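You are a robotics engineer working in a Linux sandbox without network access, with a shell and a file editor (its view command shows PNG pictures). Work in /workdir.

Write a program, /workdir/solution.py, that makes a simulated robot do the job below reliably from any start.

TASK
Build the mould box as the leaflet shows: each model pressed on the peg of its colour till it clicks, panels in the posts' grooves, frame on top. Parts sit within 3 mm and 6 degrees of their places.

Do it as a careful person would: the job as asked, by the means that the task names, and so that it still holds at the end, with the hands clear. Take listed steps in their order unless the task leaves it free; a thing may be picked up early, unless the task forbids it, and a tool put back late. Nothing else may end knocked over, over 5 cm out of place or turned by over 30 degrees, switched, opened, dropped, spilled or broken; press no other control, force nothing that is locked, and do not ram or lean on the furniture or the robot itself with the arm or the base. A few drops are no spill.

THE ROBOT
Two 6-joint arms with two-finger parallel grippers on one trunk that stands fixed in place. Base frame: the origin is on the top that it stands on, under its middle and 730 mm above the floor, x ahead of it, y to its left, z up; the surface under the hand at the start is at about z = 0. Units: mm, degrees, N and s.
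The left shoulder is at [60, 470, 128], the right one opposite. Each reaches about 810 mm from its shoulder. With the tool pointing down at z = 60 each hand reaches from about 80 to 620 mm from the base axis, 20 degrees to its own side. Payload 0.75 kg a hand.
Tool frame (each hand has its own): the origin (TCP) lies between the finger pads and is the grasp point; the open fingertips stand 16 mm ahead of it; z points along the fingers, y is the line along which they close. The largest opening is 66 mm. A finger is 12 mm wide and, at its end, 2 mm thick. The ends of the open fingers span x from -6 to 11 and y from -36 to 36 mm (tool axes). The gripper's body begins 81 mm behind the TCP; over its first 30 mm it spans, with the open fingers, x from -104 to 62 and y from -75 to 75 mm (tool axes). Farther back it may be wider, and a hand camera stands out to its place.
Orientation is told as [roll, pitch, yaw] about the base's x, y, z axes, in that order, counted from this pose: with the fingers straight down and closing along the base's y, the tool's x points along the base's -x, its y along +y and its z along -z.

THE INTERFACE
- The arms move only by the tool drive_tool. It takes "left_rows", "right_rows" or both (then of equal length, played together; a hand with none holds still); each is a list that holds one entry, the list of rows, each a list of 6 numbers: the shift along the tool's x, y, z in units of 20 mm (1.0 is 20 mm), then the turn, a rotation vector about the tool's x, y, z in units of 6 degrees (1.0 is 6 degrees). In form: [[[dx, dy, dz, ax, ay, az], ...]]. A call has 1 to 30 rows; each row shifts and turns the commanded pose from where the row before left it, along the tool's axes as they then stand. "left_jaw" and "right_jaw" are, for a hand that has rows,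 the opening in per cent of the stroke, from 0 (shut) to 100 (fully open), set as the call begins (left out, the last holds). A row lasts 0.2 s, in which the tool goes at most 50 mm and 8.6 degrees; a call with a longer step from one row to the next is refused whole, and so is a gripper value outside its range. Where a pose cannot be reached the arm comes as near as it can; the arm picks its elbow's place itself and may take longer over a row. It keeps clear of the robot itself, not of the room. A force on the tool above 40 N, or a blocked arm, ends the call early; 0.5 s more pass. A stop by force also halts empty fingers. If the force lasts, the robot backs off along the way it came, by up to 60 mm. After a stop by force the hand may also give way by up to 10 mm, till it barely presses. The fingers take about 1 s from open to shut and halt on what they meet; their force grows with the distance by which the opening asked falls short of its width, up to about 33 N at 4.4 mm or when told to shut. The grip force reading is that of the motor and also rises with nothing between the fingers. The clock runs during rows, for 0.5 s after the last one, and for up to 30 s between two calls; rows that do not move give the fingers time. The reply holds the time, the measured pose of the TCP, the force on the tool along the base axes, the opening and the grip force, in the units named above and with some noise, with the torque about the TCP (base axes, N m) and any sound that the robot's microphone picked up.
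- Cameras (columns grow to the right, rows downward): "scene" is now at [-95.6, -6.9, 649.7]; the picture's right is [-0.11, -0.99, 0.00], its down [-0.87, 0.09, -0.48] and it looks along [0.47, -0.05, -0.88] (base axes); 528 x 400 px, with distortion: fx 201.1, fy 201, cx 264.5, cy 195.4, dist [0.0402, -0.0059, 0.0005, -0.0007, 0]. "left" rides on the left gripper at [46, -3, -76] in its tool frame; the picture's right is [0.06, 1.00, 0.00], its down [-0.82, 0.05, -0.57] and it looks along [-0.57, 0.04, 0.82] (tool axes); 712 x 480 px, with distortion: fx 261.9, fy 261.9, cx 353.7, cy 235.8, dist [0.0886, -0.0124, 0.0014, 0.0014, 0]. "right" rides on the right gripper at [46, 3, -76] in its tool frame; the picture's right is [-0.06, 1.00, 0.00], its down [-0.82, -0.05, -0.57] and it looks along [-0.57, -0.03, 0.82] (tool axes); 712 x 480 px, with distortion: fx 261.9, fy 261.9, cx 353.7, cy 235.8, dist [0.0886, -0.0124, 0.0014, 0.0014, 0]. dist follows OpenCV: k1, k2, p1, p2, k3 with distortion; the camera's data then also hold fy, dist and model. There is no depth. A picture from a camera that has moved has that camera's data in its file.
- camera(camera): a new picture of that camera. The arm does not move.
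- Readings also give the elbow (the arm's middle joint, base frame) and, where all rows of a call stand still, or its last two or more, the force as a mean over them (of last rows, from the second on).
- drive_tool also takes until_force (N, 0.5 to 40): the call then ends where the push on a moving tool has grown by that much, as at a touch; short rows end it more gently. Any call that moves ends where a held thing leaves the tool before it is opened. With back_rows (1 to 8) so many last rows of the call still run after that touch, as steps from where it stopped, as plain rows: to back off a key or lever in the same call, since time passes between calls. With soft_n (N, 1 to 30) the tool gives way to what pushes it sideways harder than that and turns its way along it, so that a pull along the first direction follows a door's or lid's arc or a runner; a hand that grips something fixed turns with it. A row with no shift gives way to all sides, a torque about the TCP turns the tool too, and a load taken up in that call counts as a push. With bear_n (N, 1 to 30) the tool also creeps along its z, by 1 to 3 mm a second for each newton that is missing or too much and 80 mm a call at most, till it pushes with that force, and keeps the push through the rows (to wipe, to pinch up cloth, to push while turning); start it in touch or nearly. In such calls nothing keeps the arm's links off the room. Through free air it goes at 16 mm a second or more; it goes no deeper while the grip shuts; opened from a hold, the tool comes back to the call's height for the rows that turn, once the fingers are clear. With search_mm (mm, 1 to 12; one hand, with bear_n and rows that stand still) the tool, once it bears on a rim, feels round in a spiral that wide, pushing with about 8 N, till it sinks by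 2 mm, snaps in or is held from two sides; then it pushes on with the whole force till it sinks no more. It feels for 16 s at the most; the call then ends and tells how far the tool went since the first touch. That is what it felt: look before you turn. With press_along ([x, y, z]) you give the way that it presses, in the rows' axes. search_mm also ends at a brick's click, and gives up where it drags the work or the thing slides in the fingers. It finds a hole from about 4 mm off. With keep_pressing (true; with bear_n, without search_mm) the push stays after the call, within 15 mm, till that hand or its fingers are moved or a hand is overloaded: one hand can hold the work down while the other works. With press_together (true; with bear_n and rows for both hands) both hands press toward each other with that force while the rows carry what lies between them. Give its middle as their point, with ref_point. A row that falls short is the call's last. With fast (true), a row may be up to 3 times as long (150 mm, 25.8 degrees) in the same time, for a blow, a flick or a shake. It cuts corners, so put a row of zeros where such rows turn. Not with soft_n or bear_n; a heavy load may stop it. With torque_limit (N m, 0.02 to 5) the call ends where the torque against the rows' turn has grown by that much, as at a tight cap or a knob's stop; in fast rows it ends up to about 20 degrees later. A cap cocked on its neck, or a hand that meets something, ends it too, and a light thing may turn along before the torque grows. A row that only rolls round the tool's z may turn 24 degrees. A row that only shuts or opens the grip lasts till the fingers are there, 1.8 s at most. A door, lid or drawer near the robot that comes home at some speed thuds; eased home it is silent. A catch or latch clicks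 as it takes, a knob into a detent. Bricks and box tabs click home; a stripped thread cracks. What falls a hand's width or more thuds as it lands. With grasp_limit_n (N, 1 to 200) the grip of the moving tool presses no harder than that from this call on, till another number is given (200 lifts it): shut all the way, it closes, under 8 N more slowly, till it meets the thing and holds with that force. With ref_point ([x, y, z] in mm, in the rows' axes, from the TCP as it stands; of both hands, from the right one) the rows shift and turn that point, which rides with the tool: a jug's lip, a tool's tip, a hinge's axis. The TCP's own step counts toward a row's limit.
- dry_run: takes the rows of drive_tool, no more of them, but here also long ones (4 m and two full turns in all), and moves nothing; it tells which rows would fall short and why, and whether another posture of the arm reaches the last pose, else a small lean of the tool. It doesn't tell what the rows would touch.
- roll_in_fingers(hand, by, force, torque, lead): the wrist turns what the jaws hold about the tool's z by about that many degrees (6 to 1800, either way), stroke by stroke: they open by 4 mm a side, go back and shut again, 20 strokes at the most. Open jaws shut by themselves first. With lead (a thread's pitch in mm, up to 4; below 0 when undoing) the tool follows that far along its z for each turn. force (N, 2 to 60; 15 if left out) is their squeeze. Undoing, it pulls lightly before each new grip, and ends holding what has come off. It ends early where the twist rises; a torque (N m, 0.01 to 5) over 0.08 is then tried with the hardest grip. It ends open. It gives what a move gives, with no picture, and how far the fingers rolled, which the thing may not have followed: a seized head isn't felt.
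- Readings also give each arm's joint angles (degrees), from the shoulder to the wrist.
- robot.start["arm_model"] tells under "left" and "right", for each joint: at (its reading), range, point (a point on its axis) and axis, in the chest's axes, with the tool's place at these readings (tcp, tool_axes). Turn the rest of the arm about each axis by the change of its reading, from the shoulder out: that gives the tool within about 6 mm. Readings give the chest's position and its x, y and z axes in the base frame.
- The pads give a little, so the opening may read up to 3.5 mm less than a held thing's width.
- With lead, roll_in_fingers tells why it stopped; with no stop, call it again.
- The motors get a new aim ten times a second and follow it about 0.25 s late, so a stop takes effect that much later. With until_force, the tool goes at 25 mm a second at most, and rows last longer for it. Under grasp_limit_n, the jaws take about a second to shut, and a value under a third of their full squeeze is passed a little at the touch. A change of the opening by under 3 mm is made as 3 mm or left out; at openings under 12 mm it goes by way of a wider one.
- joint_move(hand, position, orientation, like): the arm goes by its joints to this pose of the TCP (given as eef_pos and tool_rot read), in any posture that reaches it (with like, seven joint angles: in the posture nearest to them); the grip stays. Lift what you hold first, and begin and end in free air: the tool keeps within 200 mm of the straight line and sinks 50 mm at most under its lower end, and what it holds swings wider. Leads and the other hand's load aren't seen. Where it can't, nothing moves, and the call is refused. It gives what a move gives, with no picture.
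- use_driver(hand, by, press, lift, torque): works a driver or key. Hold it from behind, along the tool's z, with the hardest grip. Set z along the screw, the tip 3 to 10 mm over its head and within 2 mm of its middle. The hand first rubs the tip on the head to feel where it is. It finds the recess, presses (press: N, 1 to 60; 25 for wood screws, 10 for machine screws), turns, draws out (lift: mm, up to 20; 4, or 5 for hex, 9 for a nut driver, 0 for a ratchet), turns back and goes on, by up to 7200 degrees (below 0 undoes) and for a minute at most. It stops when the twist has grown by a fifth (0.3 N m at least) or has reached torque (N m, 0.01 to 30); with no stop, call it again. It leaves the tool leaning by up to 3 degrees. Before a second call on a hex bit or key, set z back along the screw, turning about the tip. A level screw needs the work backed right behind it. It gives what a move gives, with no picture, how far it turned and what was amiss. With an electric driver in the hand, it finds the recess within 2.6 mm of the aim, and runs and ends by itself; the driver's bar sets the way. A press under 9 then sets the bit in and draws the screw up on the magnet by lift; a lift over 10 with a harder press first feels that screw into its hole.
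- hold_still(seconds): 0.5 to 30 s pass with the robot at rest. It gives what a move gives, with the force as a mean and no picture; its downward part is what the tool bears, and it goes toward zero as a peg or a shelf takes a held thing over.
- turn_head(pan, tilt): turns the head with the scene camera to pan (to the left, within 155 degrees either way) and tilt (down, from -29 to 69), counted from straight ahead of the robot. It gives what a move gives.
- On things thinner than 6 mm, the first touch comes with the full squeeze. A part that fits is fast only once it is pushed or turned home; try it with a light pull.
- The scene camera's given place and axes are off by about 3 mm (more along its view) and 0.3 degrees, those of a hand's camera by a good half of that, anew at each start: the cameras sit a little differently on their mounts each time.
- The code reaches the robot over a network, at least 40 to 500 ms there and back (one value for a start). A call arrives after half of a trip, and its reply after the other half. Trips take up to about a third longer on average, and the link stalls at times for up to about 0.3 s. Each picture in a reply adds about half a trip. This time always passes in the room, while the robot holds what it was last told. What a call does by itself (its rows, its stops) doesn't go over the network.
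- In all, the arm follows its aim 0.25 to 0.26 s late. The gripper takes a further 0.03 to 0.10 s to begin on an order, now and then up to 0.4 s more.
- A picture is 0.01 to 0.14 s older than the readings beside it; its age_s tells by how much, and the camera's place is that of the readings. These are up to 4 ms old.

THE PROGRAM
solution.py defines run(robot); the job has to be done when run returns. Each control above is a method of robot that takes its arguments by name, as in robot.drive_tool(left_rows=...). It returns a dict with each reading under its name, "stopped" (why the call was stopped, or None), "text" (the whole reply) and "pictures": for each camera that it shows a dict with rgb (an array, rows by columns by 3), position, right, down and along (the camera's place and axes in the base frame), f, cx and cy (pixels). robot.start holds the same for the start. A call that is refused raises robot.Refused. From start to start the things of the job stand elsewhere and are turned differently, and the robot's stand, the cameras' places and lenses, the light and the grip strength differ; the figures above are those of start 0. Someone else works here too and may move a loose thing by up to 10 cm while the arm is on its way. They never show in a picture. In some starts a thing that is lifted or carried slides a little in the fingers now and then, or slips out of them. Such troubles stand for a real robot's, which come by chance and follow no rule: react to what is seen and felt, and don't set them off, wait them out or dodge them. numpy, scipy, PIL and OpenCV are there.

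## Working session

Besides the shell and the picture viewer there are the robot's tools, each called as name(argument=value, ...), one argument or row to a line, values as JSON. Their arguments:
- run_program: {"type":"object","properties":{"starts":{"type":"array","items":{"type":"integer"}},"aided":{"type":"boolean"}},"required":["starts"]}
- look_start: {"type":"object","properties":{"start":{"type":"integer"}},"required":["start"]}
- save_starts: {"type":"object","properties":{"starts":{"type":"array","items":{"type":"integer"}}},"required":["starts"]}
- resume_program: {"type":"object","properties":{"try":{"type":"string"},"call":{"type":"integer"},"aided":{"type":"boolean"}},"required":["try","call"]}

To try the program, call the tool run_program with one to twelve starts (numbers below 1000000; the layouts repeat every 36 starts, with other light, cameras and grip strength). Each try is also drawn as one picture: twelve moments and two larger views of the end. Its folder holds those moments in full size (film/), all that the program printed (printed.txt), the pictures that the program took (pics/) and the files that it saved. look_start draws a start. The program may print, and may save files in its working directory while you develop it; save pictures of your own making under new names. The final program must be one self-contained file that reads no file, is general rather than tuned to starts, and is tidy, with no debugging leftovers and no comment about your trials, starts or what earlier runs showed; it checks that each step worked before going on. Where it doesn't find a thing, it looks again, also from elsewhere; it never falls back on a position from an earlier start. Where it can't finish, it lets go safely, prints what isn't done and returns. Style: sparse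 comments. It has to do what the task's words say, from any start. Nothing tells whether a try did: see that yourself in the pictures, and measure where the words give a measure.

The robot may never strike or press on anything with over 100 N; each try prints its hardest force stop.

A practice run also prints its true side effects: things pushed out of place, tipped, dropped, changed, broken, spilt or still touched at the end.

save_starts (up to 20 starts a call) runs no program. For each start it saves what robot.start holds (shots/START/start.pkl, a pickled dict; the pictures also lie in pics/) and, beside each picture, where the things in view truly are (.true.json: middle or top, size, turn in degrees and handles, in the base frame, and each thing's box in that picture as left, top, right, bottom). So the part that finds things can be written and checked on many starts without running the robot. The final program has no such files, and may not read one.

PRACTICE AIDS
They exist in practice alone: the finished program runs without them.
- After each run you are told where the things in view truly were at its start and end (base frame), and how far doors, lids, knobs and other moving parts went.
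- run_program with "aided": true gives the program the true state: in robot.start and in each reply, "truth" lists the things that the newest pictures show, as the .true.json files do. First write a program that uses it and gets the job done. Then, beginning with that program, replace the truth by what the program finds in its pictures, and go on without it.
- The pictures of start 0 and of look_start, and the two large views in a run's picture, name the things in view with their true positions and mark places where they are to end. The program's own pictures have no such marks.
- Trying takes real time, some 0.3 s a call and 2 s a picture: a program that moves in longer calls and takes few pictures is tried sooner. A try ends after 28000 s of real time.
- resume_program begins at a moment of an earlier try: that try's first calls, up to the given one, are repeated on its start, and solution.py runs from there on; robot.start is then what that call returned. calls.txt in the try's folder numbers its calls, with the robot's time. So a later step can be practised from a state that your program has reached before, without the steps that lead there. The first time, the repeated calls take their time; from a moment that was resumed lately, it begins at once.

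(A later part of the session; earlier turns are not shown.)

```bash
cd /workdir && cat src/a_math.py src/b_shape.py src/c_parts.py
```

```text
"""Builds the mould box: models on their pegs, posts, long panels, short panels, frame."""
import copy
import itertools

import cv2
import numpy as np
from scipy.optimize import least_squares
from scipy.spatial import ConvexHull
from scipy.spatial.transform import Rotation

norm = np.linalg.norm
inv = np.linalg.inv


# ---------------------------------------------------------------- poses (mm, degrees)

def turn(axis, angle):
    a = np.radians(np.asarray(angle, float))
    i, j = (axis + 1) % 3, (axis + 2) % 3
    T = np.zeros(a.shape + (4, 4))
    T[..., axis, axis] = T[..., 3, 3] = 1
    T[..., i, i] = T[..., j, j] = np.cos(a)
    T[..., j, i], T[..., i, j] = np.sin(a), -np.sin(a)
    return T


def rx(angle):
    return turn(0, angle)


def ry(angle):
    return turn(1, angle)


def rz(angle):
    return turn(2, angle)


def pose(R, p):
    T = np.eye(4)
    T[:3, :3], T[:3, 3] = R, p
    return T


def shift(x=0.0, y=0.0, z=0.0):
    return pose(np.eye(3), (x, y, z))


def twist(d):
    return pose(Rotation.from_rotvec(np.radians(d[3:])).as_matrix(), d[:3])


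def untwist(T):
    return np.r_[T[:3, 3], Rotation.from_matrix(T[:3, :3]).as_rotvec(degrees=True)]


def apply(T, points):
    offset = T[..., None, :3, 3] if T.ndim > 2 else T[:3, 3]
    return np.asarray(points, float) @ np.swapaxes(T[..., :3, :3], -1, -2) + offset


def nudge(T, d):
    """T shifted along, and turned about its own origin round, the world's axes."""
    return pose(twist(d)[:3, :3] @ T[:3, :3], T[:3, 3] + d[:3])


def change(A, B):
    """The nudge that takes A to B."""
    return np.r_[B[:3, 3] - A[:3, 3], untwist(B @ inv(A))[3:]]


def heading(v):
    return np.degrees(np.arctan2(v[1], v[0]))


def levelled(T, z):
    return shift(T[0, 3], T[1, 3], z) @ rz(heading(T[:3, 0]))


def angle_between(a, b):
    return np.degrees(np.arctan2(norm(np.cross(a, b)), np.dot(a, b)))


# ---------------------------------------------------------------- arm kinematics

DOWN = ry(180)
UPPER, FORE, HAND, CRANK = 305.85, 300.0, 199.7, 11.23
LIMITS = np.array([[-170, 170], [-100, 66], [26, 172], [-168, 168], [14, 120], [-168, 168]])


def links(sign, q):
    q = np.asarray(q, float)
    waist = shift(60, -470 * sign, 128) @ rz(sign * q[..., 0])
    shoulder = waist @ ry(q[..., 1])
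    elbow = shoulder @ shift(59.55, 0, 300) @ ry(q[..., 2])
    forearm = elbow @ shift(z=FORE) @ rz(sign * q[..., 3])
    wrist = forearm @ ry(q[..., 4])
    return waist, shoulder, elbow, forearm, wrist, wrist @ shift(z=HAND) @ rz(sign * q[..., 5])


def forward(sign, q):
    return links(sign, q)[-1]


def inverse(sign, T):
    d = T[..., :3, 3] - T[..., :3, 2] * HAND - [60, -470 * sign, 128]
    waist = np.degrees(np.arctan2(d[..., 1], d[..., 0]))
    bend = np.arccos(np.clip(((d * d).sum(-1) - UPPER ** 2 - FORE ** 2) / (2 * UPPER * FORE), -1, 1))
    lean = np.arctan2(np.hypot(d[..., 0], d[..., 1]), d[..., 2])
    lean = np.degrees(lean - np.arctan2(FORE * np.sin(bend), UPPER + FORE * np.cos(bend)))
    bend = np.degrees(bend)
    M = ry(-lean - bend) @ rz(-waist) @ T
    return np.stack([sign * waist, lean - CRANK, bend + CRANK,
                     sign * np.degrees(np.arctan2(M[..., 1, 2], M[..., 0, 2])),
                     np.degrees(np.arccos(np.clip(M[..., 2, 2], -1, 1))),
                     sign * np.degrees(np.arctan2(M[..., 2, 1], -M[..., 2, 0]))], -1)


def jacobian(sign, q, point):
    """The nudge that each joint's degree gives to a point riding on the tool."""
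    frames = links(sign, q)
    axes = np.array([T[:3, k] * (sign if k == 2 else 1) for T, k in zip(frames, (2, 1, 1, 2, 1, 2))])
    levers = point - np.array([T[:3, 3] for T in frames])
    return np.c_[np.radians(np.cross(axes, levers)), axes].T


def within_limits(q):
    return np.minimum(q - LIMITS[:, 0], LIMITS[:, 1] - q).min(-1)


# ---------------------------------------------------------------- shapes

def segment(a, b, spacing):
    """Points along a straight edge, each with the piece of edge that it stands for."""
    a, b = np.array(a, float), np.array(b, float)
    n = max(2, int(norm(b - a) / spacing))
    t = (np.arange(n) + 0.75) / (n + 0.5)
    return np.c_[a + (b - a) * t[:, None], np.tile((b - a) / n, (n, 1))]


def outline(corners, z, spacing):
    return np.vstack([segment((*a, z), (*b, z), spacing) for a, b in zip(corners, np.roll(corners, -1, 0))])


def prism(corners, z0, z1, spacing):
    uprights = [segment((*c, z0), (*c, z1), 1.5 * spacing) for c in corners]
    return np.vstack([outline(corners, z0, spacing), outline(corners, z1, spacing)] + uprights)


def rectangle(hx, hy, x=0.0, y=0.0):
    return np.array([(-hx, -hy), (hx, -hy), (hx, hy), (-hx, hy)], float) + (x, y)


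def circle(r, z, n, x=0.0, y=0.0):
    step = 2 * np.pi / n
    c, s = r * np.cos(np.arange(n) * step), r * np.sin(np.arange(n) * step)
    return np.c_[x + c, y + s, np.full(n, z), -s * step, c * step, np.zeros(n)]


def block(x0, x1, y0, y1, z0, z1):
    return np.array(list(itertools.product((x0, x1), (y0, y1), (z0, z1))), float)


class Lathe:
    """A round body on the z axis through (x, y), given as (radius, height) from the bottom up."""

    def __init__(self, profile, x=0.0, y=0.0):
        self.profile, self.centre = np.array(profile, float), np.array([x, y, 0.0])

    def hulls(self):
        rings = [circle(r, z, 12)[:, :3] + self.centre for r, z in self.profile]
        return [np.vstack([a, b]) for a, b in zip(rings, rings[1:]) if abs(a[0, 2] - b[0, 2]) > 0.3]

    def edges(self, eye):
        """Creases and contour as seen from eye."""
        eye = eye - self.centre
        p = np.vstack([[0, self.profile[0, 1]], self.profile, [0, self.profile[-1, 1]]])
        along = np.diff(p, axis=0)
        length = norm(along, axis=1)
        normal = along[:, ::-1] * [1, -1] / length[:, None]
        found = []
        for (r, z), below, above in zip(self.profile, normal, normal[1:]):
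            ring = circle(r, z, int(10 + 2.4 * r))
            facing = np.c_[ring[:, :2] @ eye[:2] / r - r, np.full(len(ring), eye[2] - z)]
            a, b = facing @ below > 0, facing @ above > 0
            found.append(ring[(a != b) | (a & b & (below @ above < 0.75))])
        for start, d, n, size in zip(p, along, normal, length):
            cosine = (start[0] * n[0] - n[1] * (eye[2] - start[1])) / (n[0] * np.hypot(*eye[:2]) + 1e-9)
            if abs(cosine) < 1 and size > 1.2:
                for a in np.arctan2(eye[1], eye[0]) + np.arccos(cosine) * np.array([1, -1]):
                    ends = [(r * np.cos(a), r * np.sin(a), z) for r, z in (start, start + d)]
                    found.append(segment(*ends, 1.5))
        return np.vstack(found) + np.r_[self.centre, 0, 0, 0]


def planes(points):
    return np.unique(ConvexHull(points).equations.round(4), axis=0)


class Shape:
    """Edges to look for, and convex pieces that hide what lies behind them."""

    def __init__(self, lines=np.zeros((0, 6)), hulls=(), lathes=(), grey=1.0):
        self.lines, self.lathes, self.grey = lines, lathes, grey
        self.hulls = list(hulls) + [h for lathe in lathes for h in lathe.hulls()]
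        faces = [planes(h) for h in self.hulls]
        self.first = np.cumsum([0] + [len(f) for f in faces])[:-1]
        self.faces = np.vstack(faces)
        self.corners = np.vstack(self.hulls)
        self.low, self.high = self.corners.min(0), self.corners.max(0)
        self.middle, self.radius = (self.low + self.high) / 2, norm(self.high - self.low) / 2

    def hides(self, eye, points, margin=-0.12):
        rays = points - eye
        hidden = norm(np.cross(rays, self.middle - eye), axis=1) < (self.radius + 2) * norm(rays, axis=1)
        at_eye = self.faces[:, :3] @ eye + self.faces[:, 3] - margin
        rate = rays[hidden] @ self.faces[:, :3].T
        t = -at_eye / np.where(abs(rate) < 1e-9, 1e-9, rate)
        enters = np.maximum.reduceat(np.where(rate <= -1e-9, t, 0), self.first, axis=1)
        leaves = np.minimum.reduceat(np.where(rate > -1e-9, t, 1), self.first, axis=1)
        hidden[hidden] = (np.maximum(enters, 0) < np.minimum(leaves, 1)).any(1)
        return hidden

    def edges(self, eye):
        found = np.vstack([self.lines] + [lathe.edges(eye) for lathe in self.lathes])
        return found[~self.hides(eye, found[:, :3])]


class Group:
    """Shapes that stand fixed to each other, seen as one."""

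    def __init__(self, members):
        self.members = [(shape, T, inv(T)) for shape, T in members]
        self.middle, self.radius, self.grey = members[0][0].middle, members[0][0].radius, members[0][0].grey

    def hides(self, eye, points, margin=-0.12):
        return np.any([shape.hides(apply(back, eye), apply(back, points), margin)
                       for shape, _, back in self.members], 0)

    def edges(self, eye):
        found = []
        for shape, T, back in self.members:
            own = shape.edges(apply(back, eye))
            found.append(np.c_[apply(T, own[:, :3]), own[:, 3:] @ T[:3, :3].T])
        found = np.vstack(found)
        return found[~self.hides(eye, found[:, :3])]


def box(x0, x1, y0, y1, z0, z1):
    """A piece of bulk to keep clear of: pose, half sizes, radius round its z."""
    return shift((x0 + x1) / 2, (y0 + y1) / 2, (z0 + z1) / 2), abs(np.array([x1 - x0, y1 - y0, z1 - z0])) / 2, 0


def drum(r, z0, z1, x=0.0, y=0.0):
    return shift(x, y, (z0 + z1) / 2), np.array([0, 0, (z1 - z0) / 2]), r


def corners_of(piece):
    T, (x, y, z), r = piece
    rim = (rectangle(x, y)[:, None] + circle(r, 0, 12 if r else 1)[:, :2]).reshape(-1, 2)
    return apply(T, [(*p, side * z) for p in rim for side in (1, -1)])


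def moved(T, bulk):
    return [(T @ at, half, r) for at, half, r in bulk]


# ---------------------------------------------------------------- the kit

BASE_TOP, SOCKET, PEG, PIN, WALL = 16.0, 10.0, 7.0, 9.0, 52.0
CORNERS = rectangle(70, 50)
PEGS = {"red": -38.0, "purple": 0.0, "yellow": 38.0}
PAD_MIDDLE, TIP = 2.5, 16.0


class Grip:
    """The tool's pose on a part: the pads pinch at point, with the fingertips overhang beyond it."""

    def __init__(self, point, turned, overhang, width, cost):
        self.T = shift(*point) @ turned @ DOWN @ shift(-PAD_MIDDLE, 0, overhang - TIP)
        self.width, self.cost = width, cost
        self.opening = min(width + 15, 66)


class Kind:
    """What is known of one sort of thing.

    rests: how it can lie on a level top; same: its symmetries; seats: its places on the base;
    entry: how far above a seat it begins to engage; patch: its colour, and that patch's radius and heights."""

    def __init__(self, name, patch, shape, bulk, rests=(np.eye(4),), same=(np.eye(4),), grips=(), seats=(), entry=0.0):
        self.name, self.patch, self.shape, self.bulk = name, patch, shape, bulk
        lever = max(0.3, np.radians(norm(shape.high[:2])))
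        self.weight = np.array([1, 1, 0.4, lever, lever, lever if len(shape.lines) else 0.03])
        self.same, self.grips, self.seats, self.entry = np.array(same), grips, seats, entry
        self.rests = []
        for R in rests:
            x, y, _ = apply(R, shape.middle)
            self.rests.append(shift(-x, -y, -apply(R, shape.corners)[:, 2].min()) @ R)


def base_kind():
    hole = 11.5
    lines = [prism(rectangle(95, 75), -BASE_TOP, 0, 4)]
    lines += [prism(rectangle(hole, hole, *corner), -SOCKET + 0.3, 0, 2) for corner in CORNERS]
    lines += [circle(12, 0.4, 32, x) for x in PEGS.values()]
    hulls = [block(hole - 70, 70 - hole, -75, 75, -BASE_TOP, 0), block(-95, 95, hole - 50, 50 - hole, -BASE_TOP, 0)]
    for k in (1, -1):
        hulls += [block(-95, 95, k * 75, k * (50 + hole), -BASE_TOP, 0), block(k * 95, k * (70 + hole), -75, 75, -BASE_TOP, 0)]
    bulk = [box(-95, 95, -75, 75, -BASE_TOP, 0)] + [drum(3, 0, PEG, x) for x in PEGS.values()]
    return Kind("base", ("purple", 12, [BASE_TOP]), Shape(np.vstack(lines), hulls), bulk)


def model_kind(name, colour, profile, tilt, pinch, bulk):
    width = 2 * np.interp(pinch, *np.array(profile).T[::-1])
    costs = {0: 0.3, 20: 0.2, 38: 0, 45: 0, 52: 0.1, 60: 0.5, 75: 0.3, 90: 0, 110: 0.5, 135: 1}
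    grips = [Grip((0, 0, pinch), ry(side * lean), 7, width, cost)
             for lean, cost in costs.items() for side in ((1, -1) if lean else (1,))]
    return Kind(name, (colour, 13, [13]), Shape(lathes=[Lathe(profile)], grey=0.4), bulk, (ry(tilt), np.eye(4), rx(180)),
                rz(np.arange(0, 360, 15)), grips, [shift(PEGS[colour])], PEG)


def post_kind():
    h, w, d, top = 11, 3.2, 6.1, WALL + SOCKET
    section = np.array([(-h, -h), (h, -h), (h, -w), (d, -w), (d, w), (h, w), (h, h), (w, h), (w, d), (-w, d), (-w, h), (-h, h)])
    hulls = [block(-h, d, -h, d, 0, top), block(0, h, -h, -w, 0, top), block(-h, -w, 0, h, 0, top), block(w, h, w, h, 0, top)]
    pin = Lathe([(4.5, top), (4.5, top + PIN - 1.2), (3.3, top + PIN)])
    costs = {0: 0, -15: 0.2, -30: 0.6, -42: 1.2, -50: 2, 15: 0.6, 30: 1.8, 45: 2.6, 90: 1, -90: 1}
    grips = [Grip((0, 0, 51), rz(yaw) @ ry(lean), 9, 22, cost) for yaw in (0, 90, 180, 270) for lean, cost in costs.items()]
    return Kind("post", ("dark", 12, [12, 35, 58]), Shape(prism(section, 0, top, 2), hulls, [pin]),
                [box(-h, h, -h, h, 0, top), drum(4.5, top, top + PIN)],
                [np.eye(4)] + [ry(90) @ rz(a) for a in (0, 90, 180, 270)], grips=grips,
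                seats=[shift(*corner, -SOCKET) @ rz(90 * i) for i, corner in enumerate(CORNERS)], entry=SOCKET)


def panel_kind(name, half, seats):
    extent = (-half, half, -2.5, 2.5, 0, WALL)
    flip = shift(z=WALL) @ ry(180)
    costs = {0: 0, -15: 0.2, -30: 0.6, -42: 1.4, 15: 0.3, 30: 0.9, 42: 1.8}
    grips = [Grip((x, 0, WALL - 11), ry(lean), 9, 5, cost + abs(x) / 25)
             for x in (0, -18, 18) for lean, cost in costs.items()]
    return Kind(name, ("blue", 40, [25]), Shape(prism(rectangle(half, 2.5), 0, WALL, 3), [block(*extent)], grey=0.5), [box(*extent)],
                (np.eye(4), rx(90)), (np.eye(4), rz(180), flip, flip @ rz(180)), grips, seats, WALL)


def frame_kind():
    top = 10.7
    pieces = [(12, 12, *corner) for corner in CORNERS]
    bars = [(58, 7, 0, 50), (58, 7, 0, -50), (7, 38, 70, 0), (7, 38, -70, 0)]
    lines = [prism(rectangle(*piece), 0, top, 3) for piece in pieces] + [circle(5.2, top, 16, *corner) for corner in CORNERS]
    lines += [outline(rectangle(*bar), z, 4) for bar in bars for z in (0.2, top - 0.2)]
    extents = [(x - hx, x + hx, y - hy, y + hy, 0, top) for hx, hy, x, y in pieces + bars]
    flip = shift(z=top) @ ry(180)
    grips = [Grip(point, rz(yaw + back) @ ry(lean), 3.2 - abs(lean) / 25, 14, cost + abs(lean) / 25)
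             for point, yaw, cost in (((0, 50, 5), 0, 0), ((70, 0, 5), 90, 0.6))
             for back in (0, 180) for lean in (0, -15, 15, -28, 28)]
    return Kind("frame", ("orange", 90, [9]), Shape(np.vstack(lines), [block(*e) for e in extents], grey=0.5), [box(*e) for e in extents],
                same=(np.eye(4), rz(180), flip, flip @ rz(180)), grips=grips, seats=[shift(z=WALL)], entry=PIN)


def leaflet_kind():
    cells = [segment((0, y, 14), (0, y, 276), 10) for y in (-101, 1, 102)] + [segment((0, -200, 146), (0, 200, 146), 10)]
    squares = [outline(rectangle(*r), 0, 6)[:, [2, 1, 0, 5, 4, 3]] for r in ((149, 209, 155, 0), (36, 44, 70, -150))]
    lines = np.vstack(cells + squares)
    lean = ry(26.5)
    shape = Shape(np.c_[apply(lean, lines[:, :3]), apply(lean, lines[:, 3:])], [apply(lean, block(0.3, 3, -211, 211, 0, 305))])
    return Kind("leaflet", None, shape, moved(lean, [box(-4, 110, -216, 216, 0, 310)]))


BASE, POST, FRAME, LEAFLET = base_kind(), post_kind(), frame_kind(), leaflet_kind()
MODELS = [
    model_kind("cask", "purple", [(8, 0), (8, 9), (10, 9), (11.8, 16), (12.1, 22), (11.8, 28), (10, 35)],
               79, 22, [drum(12.1, 0, 35)]),
    model_kind("buoy", "red", [(8, 0), (8, 9), (12.2, 12), (12.8, 15.5), (12.2, 19), (7, 22), (3.5, 33), (4.4, 34), (3, 39)],
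               90, 15.5, [drum(12.8, 0, 21), drum(6.5, 21, 39)]),
    model_kind("capstan", "yellow", [(8, 0), (8, 9), (12, 9), (12, 13), (8, 15), (6.1, 22), (7, 28), (11.3, 30), (11.4, 34), (6, 36)],
               93, 12, [drum(12, 0, 36)]),
]
LONG = panel_kind("long panel", 63.5, [shift(0, y) for y in (-50, 50)])
SHORT = panel_kind("short panel", 43.5, [shift(x) @ rz(90) for x in (-70, 70)])
RACK = Kind("slotted block", ("blue", 70, [35]), Shape(prism(rectangle(36, 72), 0, 22, 4), [block(-36, 36, -72, 72, 0, 22)], grey=0.5),
            [box(-36, 36, -72, 72, 0, 22)])
SLOTS = [(kind, shift(0, y, 8)) for kind, y in ((SHORT, -54), (SHORT, -18), (LONG, 18), (LONG, 54))]


# ---------------------------------------------------------------- the robot's own bulk

# a finger from its tip back: z, x from and to, y of the inner and the outer face
FINGER = np.array([(16, -1.5, 6.5, 0, 1.5), (-30, -19, 20, 3.5, 20), (-45, -25, 29, 4.5, 24),
                   (-55, -29, 32, 5.3, 25), (-64, -29, 30, 6, 25), (-75, -29, 22, 6, 25)])
BODY = np.array([(x, y, -85, 19) for x in (-21, 0, 19) for y in np.linspace(-66, 66, 7)]
                + [(0, y, -103, 34) for y in (-52, -18, 18, 52)]
                + [(48, 0, -79, 19), (-87, 0, -119, 42), (-50, 0, -120, 27), (0, 0, -135, 46), (0, 0, -170, 48)])


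def finger_shape(opening):
    one = np.array([(x, y + opening / 2, z) for z, *sizes in FINGER for x in sizes[:2] for y in sizes[2:]])
    return Shape(hulls=[one, one * [1, -1, 1]])


def finger_balls(opening):
    balls = []
    for z in (14.5, 11, 6, 0, -7, -15, -24, -34, -45, -57):
        x0, x1, y0, y1 = (np.interp(-z, -FINGER[:, 0], column) for column in FINGER.T[1:])
        r = (y1 - y0) / 2
        balls += [(x, side * (opening / 2 + y0 + r), z, r) for x in np.linspace(x0 + r, x1 - r, 3) for side in (1, -1)]
    return np.array(balls)


def arm_balls(sign, q):
    """Centres and radii of balls round the upper arm (the first five), forearm and wrist."""
    _, shoulder, elbow, _, wrist, _ = links(sign, q)
    centres = [apply(shoulder, [(0, 0, 20), (0, 0, 110), (0, 0, 180), (0, 0, 250), (25, 0, 300)]),
               apply(elbow, [(0, 0, z) for z in (0, 60, 120, 180, 240)]), apply(wrist, [(0, 0, 0)])]
    return np.concatenate(centres, -2), np.array([60, 36, 36, 36, 50, 52, 42, 36, 42, 46, 52.0])


PLINTHS = [piece for y in (-470, 470) for piece in (drum(108, 0, 22, 60, y), drum(72, 0, 150, 60, y), box(-130, 20, y - 58, y + 58, 0, 75))]
MAST = [drum(50, 0, 70)] + moved(shift(z=50) @ ry(-9), [box(-30, 30, -30, 30, 0, 700)])
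SURROUNDINGS = [box(-300, 900, -900, -580, 0, 900), box(552, 900, -600, -270, 0, 135), box(585, 900, -600, 900, 0, 60),
                box(190, 600, 462, 900, 0, 70), box(470, 900, 520, 1000, 0, 270)]
```

```bash
cd /workdir && cat src/f_arm.py
```

```text
# ---------------------------------------------------------------- the arms

PLAY = np.array([0.09, 1.08, 0.39, 0.11, 0.08, 0.07])  # degrees that a joint trails its command
SCATTER = np.array([0.06, 0.2, 0.12, 0.1, 0.1, 0.1])  # how far it ends from where it is sent
# degrees that a joint sags, per metre of lever of the elbow, the wrist, the TCP and a point beside it
SAG = np.array([[0, 0, 0, 0], [0.37, 1.83, 0.8, 0], [0, 1.46, 0.17, 0], [0, 0, 2.7, -0.7], [0, 0, 1.66, -0.43], [0, 0, 1.58, -1.58]])
STIFFNESS = np.array([43, 290, 230, 78, 37, 10])  # N m per radian
ROW = np.array([20, 20, 20, 6, 6, 6])


class Dropped(Trouble):
    """The part is no longer between the fingers."""


def eased(count):
    t = np.linspace(0, 1, count + 1)[1:]
    return 0.35 * t + 0.65 * t * t * (3 - 2 * t)


class Arm:
    """One arm. Its joints read with offsets and trail their commands; q and T are its true posture and tool pose."""

    def __init__(self, robot, side):
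        self.robot, self.side, self.sign = robot, side, 1 if side == "right" else -1
        self.offsets, self.bias, self.play = np.zeros(6), np.zeros(6), PLAY.copy()
        self.doubt = np.array([np.diag([0.004 + 0.03 * p * p, 0.02 * p * p]) for p in PLAY])
        self.held, self.opening, self.parked, self.calibrated = None, 66, False, False
        self.random = np.random.default_rng(0)
        self.clicked = False
        self.take(robot.start)
        facing = (inv(self.T) @ camera_pose(robot.start["pictures"][side]))[:3, :3]
        self.mount = self.nominal_mount = pose(facing, (46.5, 2.8 * self.sign, -76))
        self.anchor()

    @property
    def q(self):
        return self.reading + self.offsets

    @property
    def T(self):
        return forward(self.sign, self.q)

    def take(self, reply):
        """Merges the told pose and the told joint angles into one reading."""
        R = Rotation.from_euler("xyz", reply[self.side + "_tool_rot"], degrees=True).as_matrix()
        self.told = pose(R, reply[self.side + "_eef_pos"]) @ DOWN
        q = np.delete(reply[self.side + "_joint angles"], 2)
        J, weight = jacobian(self.sign, q, self.told[:3, 3]), np.repeat([0.15, 0.2], 3)
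        miss = change(forward(self.sign, q), self.told)
        self.reading = q + np.linalg.solve(J.T @ (J * weight[:, None]) + np.eye(6), J.T @ (weight * miss))
        self.force = np.array(reply.get(self.side + "_mean force", reply[self.side + "_force"]))
        self.width = reply[self.side + "_grip_width"]
        self.clicked |= any(sound in str(reply.get("heard")) for sound in ("snap", "click"))

    def anchor(self):
        """Sets the robot's command to where the tool is, so that it is known."""
        self.command = inverse(self.sign, self.told)
        turned = Rotation.from_matrix((self.told @ DOWN)[:3, :3]).as_euler("xyz", degrees=True)
        self.take(self.robot.joint_move(hand=self.side, position=self.told[:3, 3].tolist(), orientation=turned.tolist()))

    def drive(self, commands, opening=None):
        rows, at = [], forward(self.sign, self.command)
        for command in commands:
            step = untwist(inv(at) @ forward(self.sign, command))
            count = int(max(norm(step[:3]) / 48, norm(step[3:]) / 8.4)) + 1
            for between in np.linspace(self.command, command, count + 1)[1:]:
                rows.append((untwist(inv(at) @ forward(self.sign, between)) / ROW).round(7).tolist())
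                at = forward(self.sign, between)
            self.command = command
        self.opening = self.opening if opening is None else opening
        jaw = {} if opening is None else {self.side + "_jaw": float(opening / 0.66)}
        for first in range(0, len(rows), 30):
            reply = self.robot.drive_tool(**{self.side + "_rows": [rows[first:first + 30]]}, **jaw)
            self.take(reply)
            jaw = {}
            trace(self, reply, len(rows))  # DBG
            if reply["stopped"]:
                self.command = inverse(self.sign, self.told)
            elif "out of reach" in reply["text"]:
                self.anchor()
                raise Trouble(f"the {self.side} arm can't get there")
            if self.held and self.width < 0.4 * self.held.gripped:
                raise Dropped(f"the {self.held.kind.name} slipped out of the fingers")
            if reply["stopped"]:
                raise Trouble(f"the {self.side} arm was stopped: {reply['stopped']}")

    def holding(self, q):
        """The command that keeps a posture, in the middle of each joint's play."""
        _, _, elbow, _, wrist, tool = links(self.sign, q)
        levers = [np.degrees(jacobian(self.sign, q, T[:3, 3])[2]) / 1000 for T in (elbow, wrist, tool, tool @ shift(100))]
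        return q - self.offsets + self.bias + (SAG.T * levers).sum(0)

    def send(self, postures, opening=None, free=True, bend=0.0):
        """Passes through the postures with each joint led by its play, and takes the lead back at the end.

        The robot solves for its joints anew only on a step of some length, which a jog within the shoulder's play gives it."""
        commands, way, steps = [], np.zeros(6), np.diff([self.q, *postures], axis=0)
        for posture, step in zip(postures, steps):
            way = np.where(abs(step) > 2e-3, np.sign(step), way)
            commands.append(self.holding(posture) + way * self.play + bend)
        last = commands.pop()
        jog = np.eye(6)[1] * (way[1] or 1) * 2.4 / norm(jacobian(self.sign, posture, forward(self.sign, posture)[:3, 3])[:3, 1])
        self.drive(commands + [last - jog, last, last, last - way * self.play], opening)
        lags(self, last - self.reading, way, steps, free, posture)  # DBG
        if free:
            self.learn(posture - self.q, way, steps)

    def learn(self, short, way, steps):
        """Corrects each joint's sag and play by how far it fell short."""
        gone = abs(steps.sum(0))
        for j in np.flatnonzero(way):
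            doubt = self.doubt[j] + np.diag([1, 0.25]) * (0.1 + PLAY[j]) ** 2 * (0.002 + min(norm(gone), 60) / 3000)
            H = np.array([1, way[j]])
            gain = doubt @ H / (H @ doubt @ H + (0.08 + SCATTER[j]) ** 2 + (0.06 * steps[-1, j]) ** 2)
            self.doubt[j] = doubt - np.outer(gain, H @ doubt)
            self.bias[j], self.play[j] = np.array([self.bias[j], self.play[j]]) + gain * np.clip(short[j], -0.6, 0.6)
        self.play = np.clip(self.play, 0.3 * PLAY, 2 * PLAY)

    def jaws(self, opening):
        self.drive([self.command], opening)

    def follow(self, legs, opening=None):
        """Goes along each leg (postures), slowing at the corners."""
        postures = []
        for leg in legs:
            leg = np.vstack([np.linspace(a, b, 12, endpoint=False) for a, b in zip(leg, leg[1:])] + [leg[-1]])
            T = forward(self.sign, leg)
            turns = Rotation.from_matrix(T[1:, :3, :3] @ T[:-1, :3, :3].transpose(0, 2, 1)).magnitude()
            effort = np.maximum(norm(np.diff(T[:, :3, 3], axis=0), axis=1) / 30, np.degrees(turns) / 6.2)
            effort = np.r_[0, np.cumsum(np.maximum(effort, abs(np.diff(leg, axis=0)).max(1) / 7))]
            if effort[-1] > 0.05:
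                postures += list(np.array([np.interp(eased(int(effort[-1]) + 2) * effort[-1], effort, joint) for joint in leg.T]).T)
        self.send(postures or [self.q], opening)

    def glide(self, goal, point, weight, pace=7, rub=0.0, **how):
        """Takes a point of the tool straight to where the goal has it, sparing joints whose help isn't worth their play.

        weight: what a millimetre along, and a degree round, each of the world's axes counts for.
        rub: the radius of a level spiral, out and back, to go through on arrival."""
        at, q, weight = shift(*point), self.q, np.array(weight)
        start = self.T @ at
        whole = change(start, goal @ at)

        def solve(J, miss, used):
            A = J * weight[:, None] * used
            return np.linalg.solve(A.T @ A + 1e-3 * np.eye(6), A.T @ (weight * miss))

        def cost(used):
            step, risk = solve(J, whole, used), SCATTER * norm(J * weight[:, None], axis=0) * used
            return norm(weight * (whole - J @ step)) ** 2 + risk @ risk + 0.02 * step @ step

        J, choices = jacobian(self.sign, q, start[:3, 3]), np.array(list(itertools.product((1, 0), repeat=6)))
        used = min(choices if norm(weight * whole) < 25 else choices[:1], key=cost)
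        postures = []
        for t in eased(int(max(norm(whole[:3]) / pace, norm(whole[3:]) / 3)) + 1):
            for _ in range(2):
                T = forward(self.sign, q) @ at
                q = q + solve(jacobian(self.sign, q, T[:3, 3]), change(T, nudge(start, whole * t)), used)
            postures.append(q)
        angle = self.random.uniform(0, 7)
        for t in np.linspace(0, 1, int(11 * rub) + 1)[1:]:
            radius = rub * np.sin(np.pi * t)
            angle += 1.2 / max(radius, 1)
            postures.append(q + solve(J, radius * np.array([np.cos(angle), np.sin(angle), 0, 0, 0, 0]), [1, 0, 1, 1, 1, 1]))
        if within_limits(q) < -6:
            raise Trouble(f"out of the {self.side} arm's reach")
        self.send(postures, **how)

    def miss(self, goal, point, weight):
        return norm(change(self.T @ shift(*point), goal @ shift(*point)) * weight)

    def settle(self, goal, point, weight, tolerance):
        for _ in range(4):
            if self.miss(goal, point, weight) < tolerance:
                break
            self.glide(goal, point, weight)

    def bear(self, goal, point, force):
        """Aims at the goal and bends the joints' springs by as much as a downward force at the point takes."""
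        J = jacobian(self.sign, self.q, apply(self.T, point))
        bend = np.degrees(-force * np.degrees(J[2]) / 1000 / STIFFNESS)
        self.send([inverse(self.sign, goal)], free=False, bend=bend)


def calibration(arm, sightings, marks):
    """Joint offsets, the camera's seat and the marks' places that best explain what the hand's camera saw."""

    def unpack(x):
        places = {mark: nudge(T, np.r_[d[:3], 0, 0, d[3]]) for (mark, T), d in zip(marks.items(), x[12:].reshape(-1, 4))}
        return x[:6], arm.nominal_mount @ twist(x[6:12]), places

    def misses(x):
        offsets, mount, places = unpack(x)
        return np.concatenate([weight @ change(forward(arm.sign, reading + offsets) @ mount @ seen, places[mark])
                               for mark, reading, seen, weight in sightings] + [x / spread])

    spread = np.r_[2, 2, 2, 3, 3, 4, 1.5, 1.5, 2.2, 0.3, 0.3, 0.3, np.tile([4, 4, 0.4, 1.5], len(marks))]
    solved = least_squares(misses, np.zeros(len(spread)), x_scale=spread, loss="soft_l1", f_scale=2, max_nfev=40)
    return *unpack(solved.x), norm(solved.fun[:6 * len(sightings)].reshape(-1, 6), axis=1)
```

```bash
cd /workdir && cat src/h_work.py
```

```text
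# ---------------------------------------------------------------- the job

EVEN = (1, 1, 1, 0.5, 0.5, 0.5)


class Job(Table):
    def travel(self, arm, goal, opening=None):
        space, load = self.space(arm), None
        widest = max(arm.opening, opening or 0)
        if arm.held:
            points = np.vstack([arm.held.kind.shape.lines[:, :3], arm.held.kind.shape.corners])
            points = apply(arm.held.local, points[::len(points) // 60 + 1])
            load, widest = np.c_[points, np.full(len(points), 2.0)], arm.held.gripped
        up, over = space.above(arm.T, widest, load), space.above(goal, widest, load)
        route = space.route(inverse(arm.sign, up), inverse(arm.sign, over), widest, load)
        arm.parked = False
        if opening is not None and opening > arm.opening:
            arm.follow([line(arm.sign, arm.T, up)])
            arm.follow([route, line(arm.sign, over, goal)], opening)
        else:
            arm.follow([line(arm.sign, arm.T, up), route, line(arm.sign, over, goal)], opening)

    def park(self, arm):
        if not arm.parked:
            self.travel(arm, shift(300, -470 * arm.sign, 220) @ DOWN)
            arm.parked = True

    def use(self, sign):
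        arm, other = sorted(self.arms, key=lambda arm: arm.sign != sign)
        self.park(other)
        return arm

    def look_round(self, tries=3):
        """Surveys the table with the arms out of the way, from other head angles too if something is missing."""
        for arm in self.arms:
            self.park(arm)
        for pan, tilt in [(0, 60), (-14, 52), (14, 67)][:tries]:
            self.robot.turn_head(pan=pan, tilt=tilt)
            self.survey()
            if all(len(self.of_kind(kind)) >= max(len(kind.seats), 1) for kind in [BASE, RACK, FRAME, POST] + MODELS):
                break

    def calibrate(self, arm, marks):
        """Learns the arm's joint offsets and its camera's seat from views of things whose shapes are known."""
        self.use(arm.sign)
        places, sightings, taken, space = {mark: mark.T for mark in marks}, [], [], self.space(arm)
        options = {mark: [option for distance in (115, 165) for option in
                          zip(*space.viewpoints(mark.middle, distance, (0, 18, 34, 48), 35))] for mark in marks}
        for mark in [marks[i] for i in (0, 0, 1, 1, 1, 0, 0, 0, 1, 1)]:
            if not options[mark]:
                continue

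            def worth(option):
                T, q = option
                novelty = min([norm((q - other) * [0.7, 1, 1, 0.8, 1, 0.45]) for other in taken], default=T[2, 3] / 2)
                return min(novelty, 110) - 0.12 * abs(q - arm.q).max() - 1.1 * max(0, angle_between(T[:3, 2], (0, 0, -1)) - 20)

            T, q = max(options[mark], key=worth)
            taken.append(q)
            self.travel(arm, T, 66)
            view = self.look(arm)
            try:
                found = self.seek(view, mark, 40 if len(sightings) < 2 else 20, UNCALIBRATED)
            except Lost:
                continue
            weight = inv(np.linalg.cholesky(found.spread + np.diag(np.repeat([0.3, 0.1], 3) ** 2)))
            sightings.append((mark, arm.reading, inv(view.T) @ found.T, weight))
            arm.offsets, arm.mount, solved, misses = calibration(arm, sightings, places)
            note("calibration", arm.side, mark.kind.name, arm.offsets, untwist(inv(arm.nominal_mount) @ arm.mount), misses, [T[:3, 3] for T in solved.values()])  # DBG
            for thing, T in solved.items():
                thing.put(T)
            if len(sightings) >= 7:
                break
        if len(sightings) < 5 or np.sort(misses)[-2] > 4:
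            raise Lost(f"the {arm.side} arm's views don't agree")
        arm.calibrated = True

    def view_of(self, thing, shun, distance=75, arms=None):
        """Brings a hand's camera to look at the thing, from another side than the postures in shun."""
        options = []
        for arm in arms or self.arms:
            target = thing.middle
            for T, q in zip(*self.space(arm).viewpoints(target, distance + thing.kind.shape.radius, (0, 18, 34, 48))):
                cost = angle_between(T[:3, 2], (0, 0, -1)) / 14 + abs(q[5]) / 120 + abs(q - arm.q).max() / 200 + arm.parked
                cost += norm(target[:2] - (60, -470 * arm.sign)) / 150 + max(0, 1 - within_limits(q) / 15)
                options.append((cost + sum(4 * (norm(q - other) < 70) for other in shun), arm, T, q))
        if not options:
            raise Lost(f"no hand can get a view of the {thing.kind.name}")
        _, arm, T, q = min(options, key=lambda option: option[0])
        shun.append(q)
        self.travel(self.use(arm.sign), T, 66)
        return self.look(arm)

    def study(self, thing):
        shun = []
        for _ in range(2):
            try:
                return self.sight(self.view_of(thing, shun), thing)
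            except Lost as trouble:
                failure = trouble
        self.phantoms.append(thing.middle[:2])
        self.things.remove(thing)
        raise failure

    def plan(self, thing):
        kind, arm = thing.kind, thing.holder
        planner = Planner(kind, [self.space(each, thing) for each in self.arms])
        source = planner.holding(arm.sign, thing.T, arm.T) if arm in self.arms else planner.table(thing.T, 40)
        taken = [other.seat for other in self.of_kind(kind)]
        seats = {i: self.base.T @ T for i, T in enumerate(kind.seats) if i not in taken}
        carry = planner.plan(thing.T, source, seats, self.free_spots(thing))
        note("plan", kind.name, carry.cost, carry.sign, carry.seat, carry.goal[:3, 3], "lean", angle_between((thing.T @ carry.hold)[:3, 2], (0, 0, -1)), angle_between((carry.goal @ carry.hold)[:3, 2], (0, 0, -1)))  # DBG
        if not np.isfinite(carry.cost):
            raise Trouble(f"no way to bring the {kind.name} to its place")
        return carry

    def pick(self, thing, carry):
        arm, before = self.use(carry.sign), thing.T
        self.travel(arm, thing.T @ carry.hold @ BACKED, carry.grip.opening)
        self.sight(self.look(arm), thing)
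        off = change(before @ carry.hold, thing.T @ carry.hold)
        if norm(off[:3]) > 12 or norm(off[3:]) > 12:
            raise Trouble(f"the {thing.kind.name} has moved")
        goal, pads = thing.T @ carry.hold, (PAD_MIDDLE, 0, 8)
        arm.glide(goal @ shift(z=-7), pads, EVEN, pace=10)
        arm.settle(goal, pads, EVEN, 0.9)
        arm.jaws(0)
        note("gripped", arm.width, carry.grip.width, untwist(inv(goal) @ arm.T))  # DBG
        if abs(arm.width + 1.2 - carry.grip.width) > 3.5:
            arm.jaws(carry.grip.opening)
            thing.studied = thing.holder is not None
            raise Trouble(f"the fingers missed the {thing.kind.name}")
        slid = untwist(inv(arm.T) @ goal) * [1, 0, 1, 0, 1, 0]
        thing.holder, thing.local, thing.gripped, thing.seat = arm, twist(slid) @ inv(carry.hold), arm.width, None
        arm.held, thing.taken = thing, thing.local
        arm.glide(shift(z=24) @ arm.T, pads, thing.kind.weight, pace=6)
        return arm

    def check_hold(self, view, arm):
        """Measures how the part sits in the fingers."""
        thing, own = arm.held, view.counted_from(arm.T)
        shape = thing.kind.shape
        found = fit([own], shape, thing.local, HELD, [thing], thing.taken)
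        if found.share < SURE:
            poses = [about(np.array([PAD_MIDDLE, 0, 8]), ry(a)) @ thing.local for a in range(-32, 33, 4)]
            found = best_of([found, track(own, shape, poses, 14, HELD, [thing], (0, 2))])
        show(own, "held " + thing.kind.name, shape, found, [thing], untwist(found.T @ inv(thing.local)))  # DBG
        if found.share < 0.33:
            raise Trouble(f"can't see how the {thing.kind.name} sits in the fingers")
        thing.local = found.T
        self.furnish(view, [arm])

    def see_base(self, view):
        """The base's pose as this picture has it, which also takes up what the calibration leaves."""
        base, slack = self.base, (4, 4, 1.5, 0.5, 0.5, 1.5)
        shape, but = self.assembly(base)
        found = best_of([fit([view], shape, base.T, slack, but), track(view, shape, [base.T], 8, slack, but)])
        show(view, "base", shape, found, but, change(base.T, found.T))  # DBG
        if found.share < FAIR:
            raise Lost("the base isn't where it was")
        base.put(levelled(found.T, BASE_TOP))
        return found.T

    def line_up(self, arm, place):
        """Holds the part just over its seat, by sight; returns the seat's pose."""
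        thing = arm.held
        kind = thing.kind
        for last in (False, False, True):
            view = self.look(arm)
            self.check_hold(view, arm)
            seat = self.see_base(view) @ place
            over = shift(z=kind.entry + 3) @ seat
            off = change(over, thing.T)
            note("line up", off)  # DBG
            if last or norm(off * kind.weight) < 1.8:
                break
            arm.settle(over @ inv(thing.local), thing.local[:3, 3], kind.weight, 1.2)
        return seat

    def work_in(self, arm, place):
        """Rubs the part round on its seat, pressing lightly, till it sinks in; returns the seat's pose."""
        thing = arm.held
        kind = thing.kind
        weight = np.r_[1, 1, 1, 0.25, 0.25, kind.weight[5]]
        for _ in range(3):
            seat = self.line_up(arm, place)
            checkpoint(self, kind)  # DBG
            depth = -0.5
            for radius in (1.2, 1.8, 2.4, 1.6, 2.0):
                goal = shift(z=kind.entry - depth - 2.8) @ seat @ inv(thing.local)
                arm.glide(goal, thing.local[:3, 3], weight, 3.5, radius * (depth < 2), free=False)
                depth = max(kind.entry - change(seat, thing.T)[2], -0.5)
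                note("rubbed", radius, depth, change(seat, thing.T), arm.force, arm.clicked)  # DBG
                if depth > 3.6:
                    return seat
            arm.glide(shift(z=depth + 4) @ arm.T, thing.local[:3, 3], kind.weight)
        raise Trouble(f"the {kind.name} won't enter its seat")

    def insert(self, arm, index):
        thing = arm.held
        kind, place = thing.kind, thing.kind.seats[index]

        def height():
            return change(seat, thing.T)[2]

        def watch():  # DBG
            view = self.look(arm)  # DBG
            self.check_hold(view, arm)  # DBG
            note("seen", change(self.see_base(view) @ place, thing.T))  # DBG

        arm.clicked = False
        seat = self.work_in(arm, place)
        seat = shift(*change(seat, thing.T)[:2]) @ seat
        arm.glide(shift(z=-1.5) @ seat @ inv(thing.local), thing.local[:3, 3], kind.weight, 6, free=False)
        note("lowered", change(seat, thing.T), arm.force, arm.clicked)  # DBG
        watch()  # DBG
        for force in (5, 10, 15, 20, 25, 30):
            if arm.clicked or kind not in MODELS and height() < 1.2 and force > 5:
                break
            arm.bear(shift(z=-0.5) @ arm.T, thing.local[:3, 3], force)
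            note("bear", force, change(seat, thing.T), arm.force, arm.clicked)  # DBG
        arm.send([arm.q], free=False)
        watch()  # DBG
        thing.seat = index
        self.let_go(arm, self.base.T @ place, self.base)
        view = self.look(arm)
        seat = self.see_base(view) @ place
        found = fit([view], kind.shape, seat, (2, 2, 3, 3, 3, 3), [thing])
        show(view, "seated " + kind.name, kind.shape, found, [thing], change(seat, found.T))  # DBG

    def let_go(self, arm, T, holder=None):
        thing, arm.held = arm.held, None
        thing.put(T, holder)
        arm.jaws(min(thing.gripped + 14, 66))
        arm.glide(shift(z=34) @ arm.T, (0, 0, 0), EVEN, pace=9)

    def set_down(self, arm, goal):
        thing = arm.held
        self.check_hold(self.look(arm), arm)
        tool, foot = goal @ inv(thing.local), apply(thing.local, thing.kind.shape.middle)
        arm.settle(shift(z=3) @ tool, foot, thing.kind.weight, 1)
        arm.glide(shift(z=-1.5) @ tool, foot, thing.kind.weight, pace=2.5, free=False)
        note("set down", change(goal, thing.T), arm.force)  # DBG
        arm.send([arm.q], free=False)
        self.let_go(arm, goal)
        self.sight(self.look(arm), thing)

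    def deliver(self, arm, carry):
        thing = arm.held
        if carry.seat is None:
            self.travel(arm, shift(z=22) @ carry.goal @ inv(thing.local))
            return self.set_down(arm, carry.goal)
        seat = self.base.T @ thing.kind.seats[carry.seat]
        thing.local, thing.taken = (T @ inv(carry.goal) @ seat for T in (thing.local, thing.taken))
        self.travel(arm, shift(z=thing.kind.entry + 20) @ seat @ inv(thing.local))
        self.insert(arm, carry.seat)

    def advance(self, kind):
        """Takes one part of this kind a step nearer to its seat."""
        waiting = [thing for thing in self.of_kind(kind) if thing.seat is None]
        if not waiting:
            raise Lost(f"no {kind.name} is in sight")
        thing = max(waiting, key=lambda thing: (thing.holder in self.arms, thing.studied and not thing.holder, abs(thing.middle[1])))
        if thing.holder in self.arms:
            return self.deliver(thing.holder, self.plan(thing))
        if not thing.studied and not thing.holder:
            self.study(thing)
        carry = self.plan(thing)
        self.deliver(self.pick(thing, carry), carry)

    def seated(self, kind):
        return sum(thing.seat is not None for thing in self.of_kind(kind))

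    def prepare(self):
        self.look_round()
        for arm, kind in zip(self.arms, (FRAME, RACK)):
            for _ in range(3):
                if not arm.calibrated:
                    try:
                        self.calibrate(arm, [self.base, self.of_kind(kind)[0]][::arm.sign])
                    except Lost as trouble:
                        print(trouble)
                        self.look_round()

    def build(self):
        if not resumed(self):  # DBG
          self.prepare()
        for kind in MODELS + [POST, LONG, SHORT, FRAME]:
            if kind.name.split()[0] in str(SKIP):  # DBG
                continue  # DBG
            for _ in range(6 + 3 * len(kind.seats)):
                if self.seated(kind) == len(kind.seats):
                    break
                checkpoint(self, kind)  # DBG
                try:
                    self.advance(kind)
                except Trouble as trouble:
                    print(trouble)
                    failed(self, trouble)  # DBG
                    if isinstance(trouble, Dropped):
                        for arm in self.arms:
                            if arm.held:
                                self.things.remove(arm.held)
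                                arm.held = None
                    if isinstance(trouble, (Lost, Dropped)):
                        self.look_round()
        for arm in self.arms:
            self.park(arm)


def run(robot):
    Job(robot).build()
```

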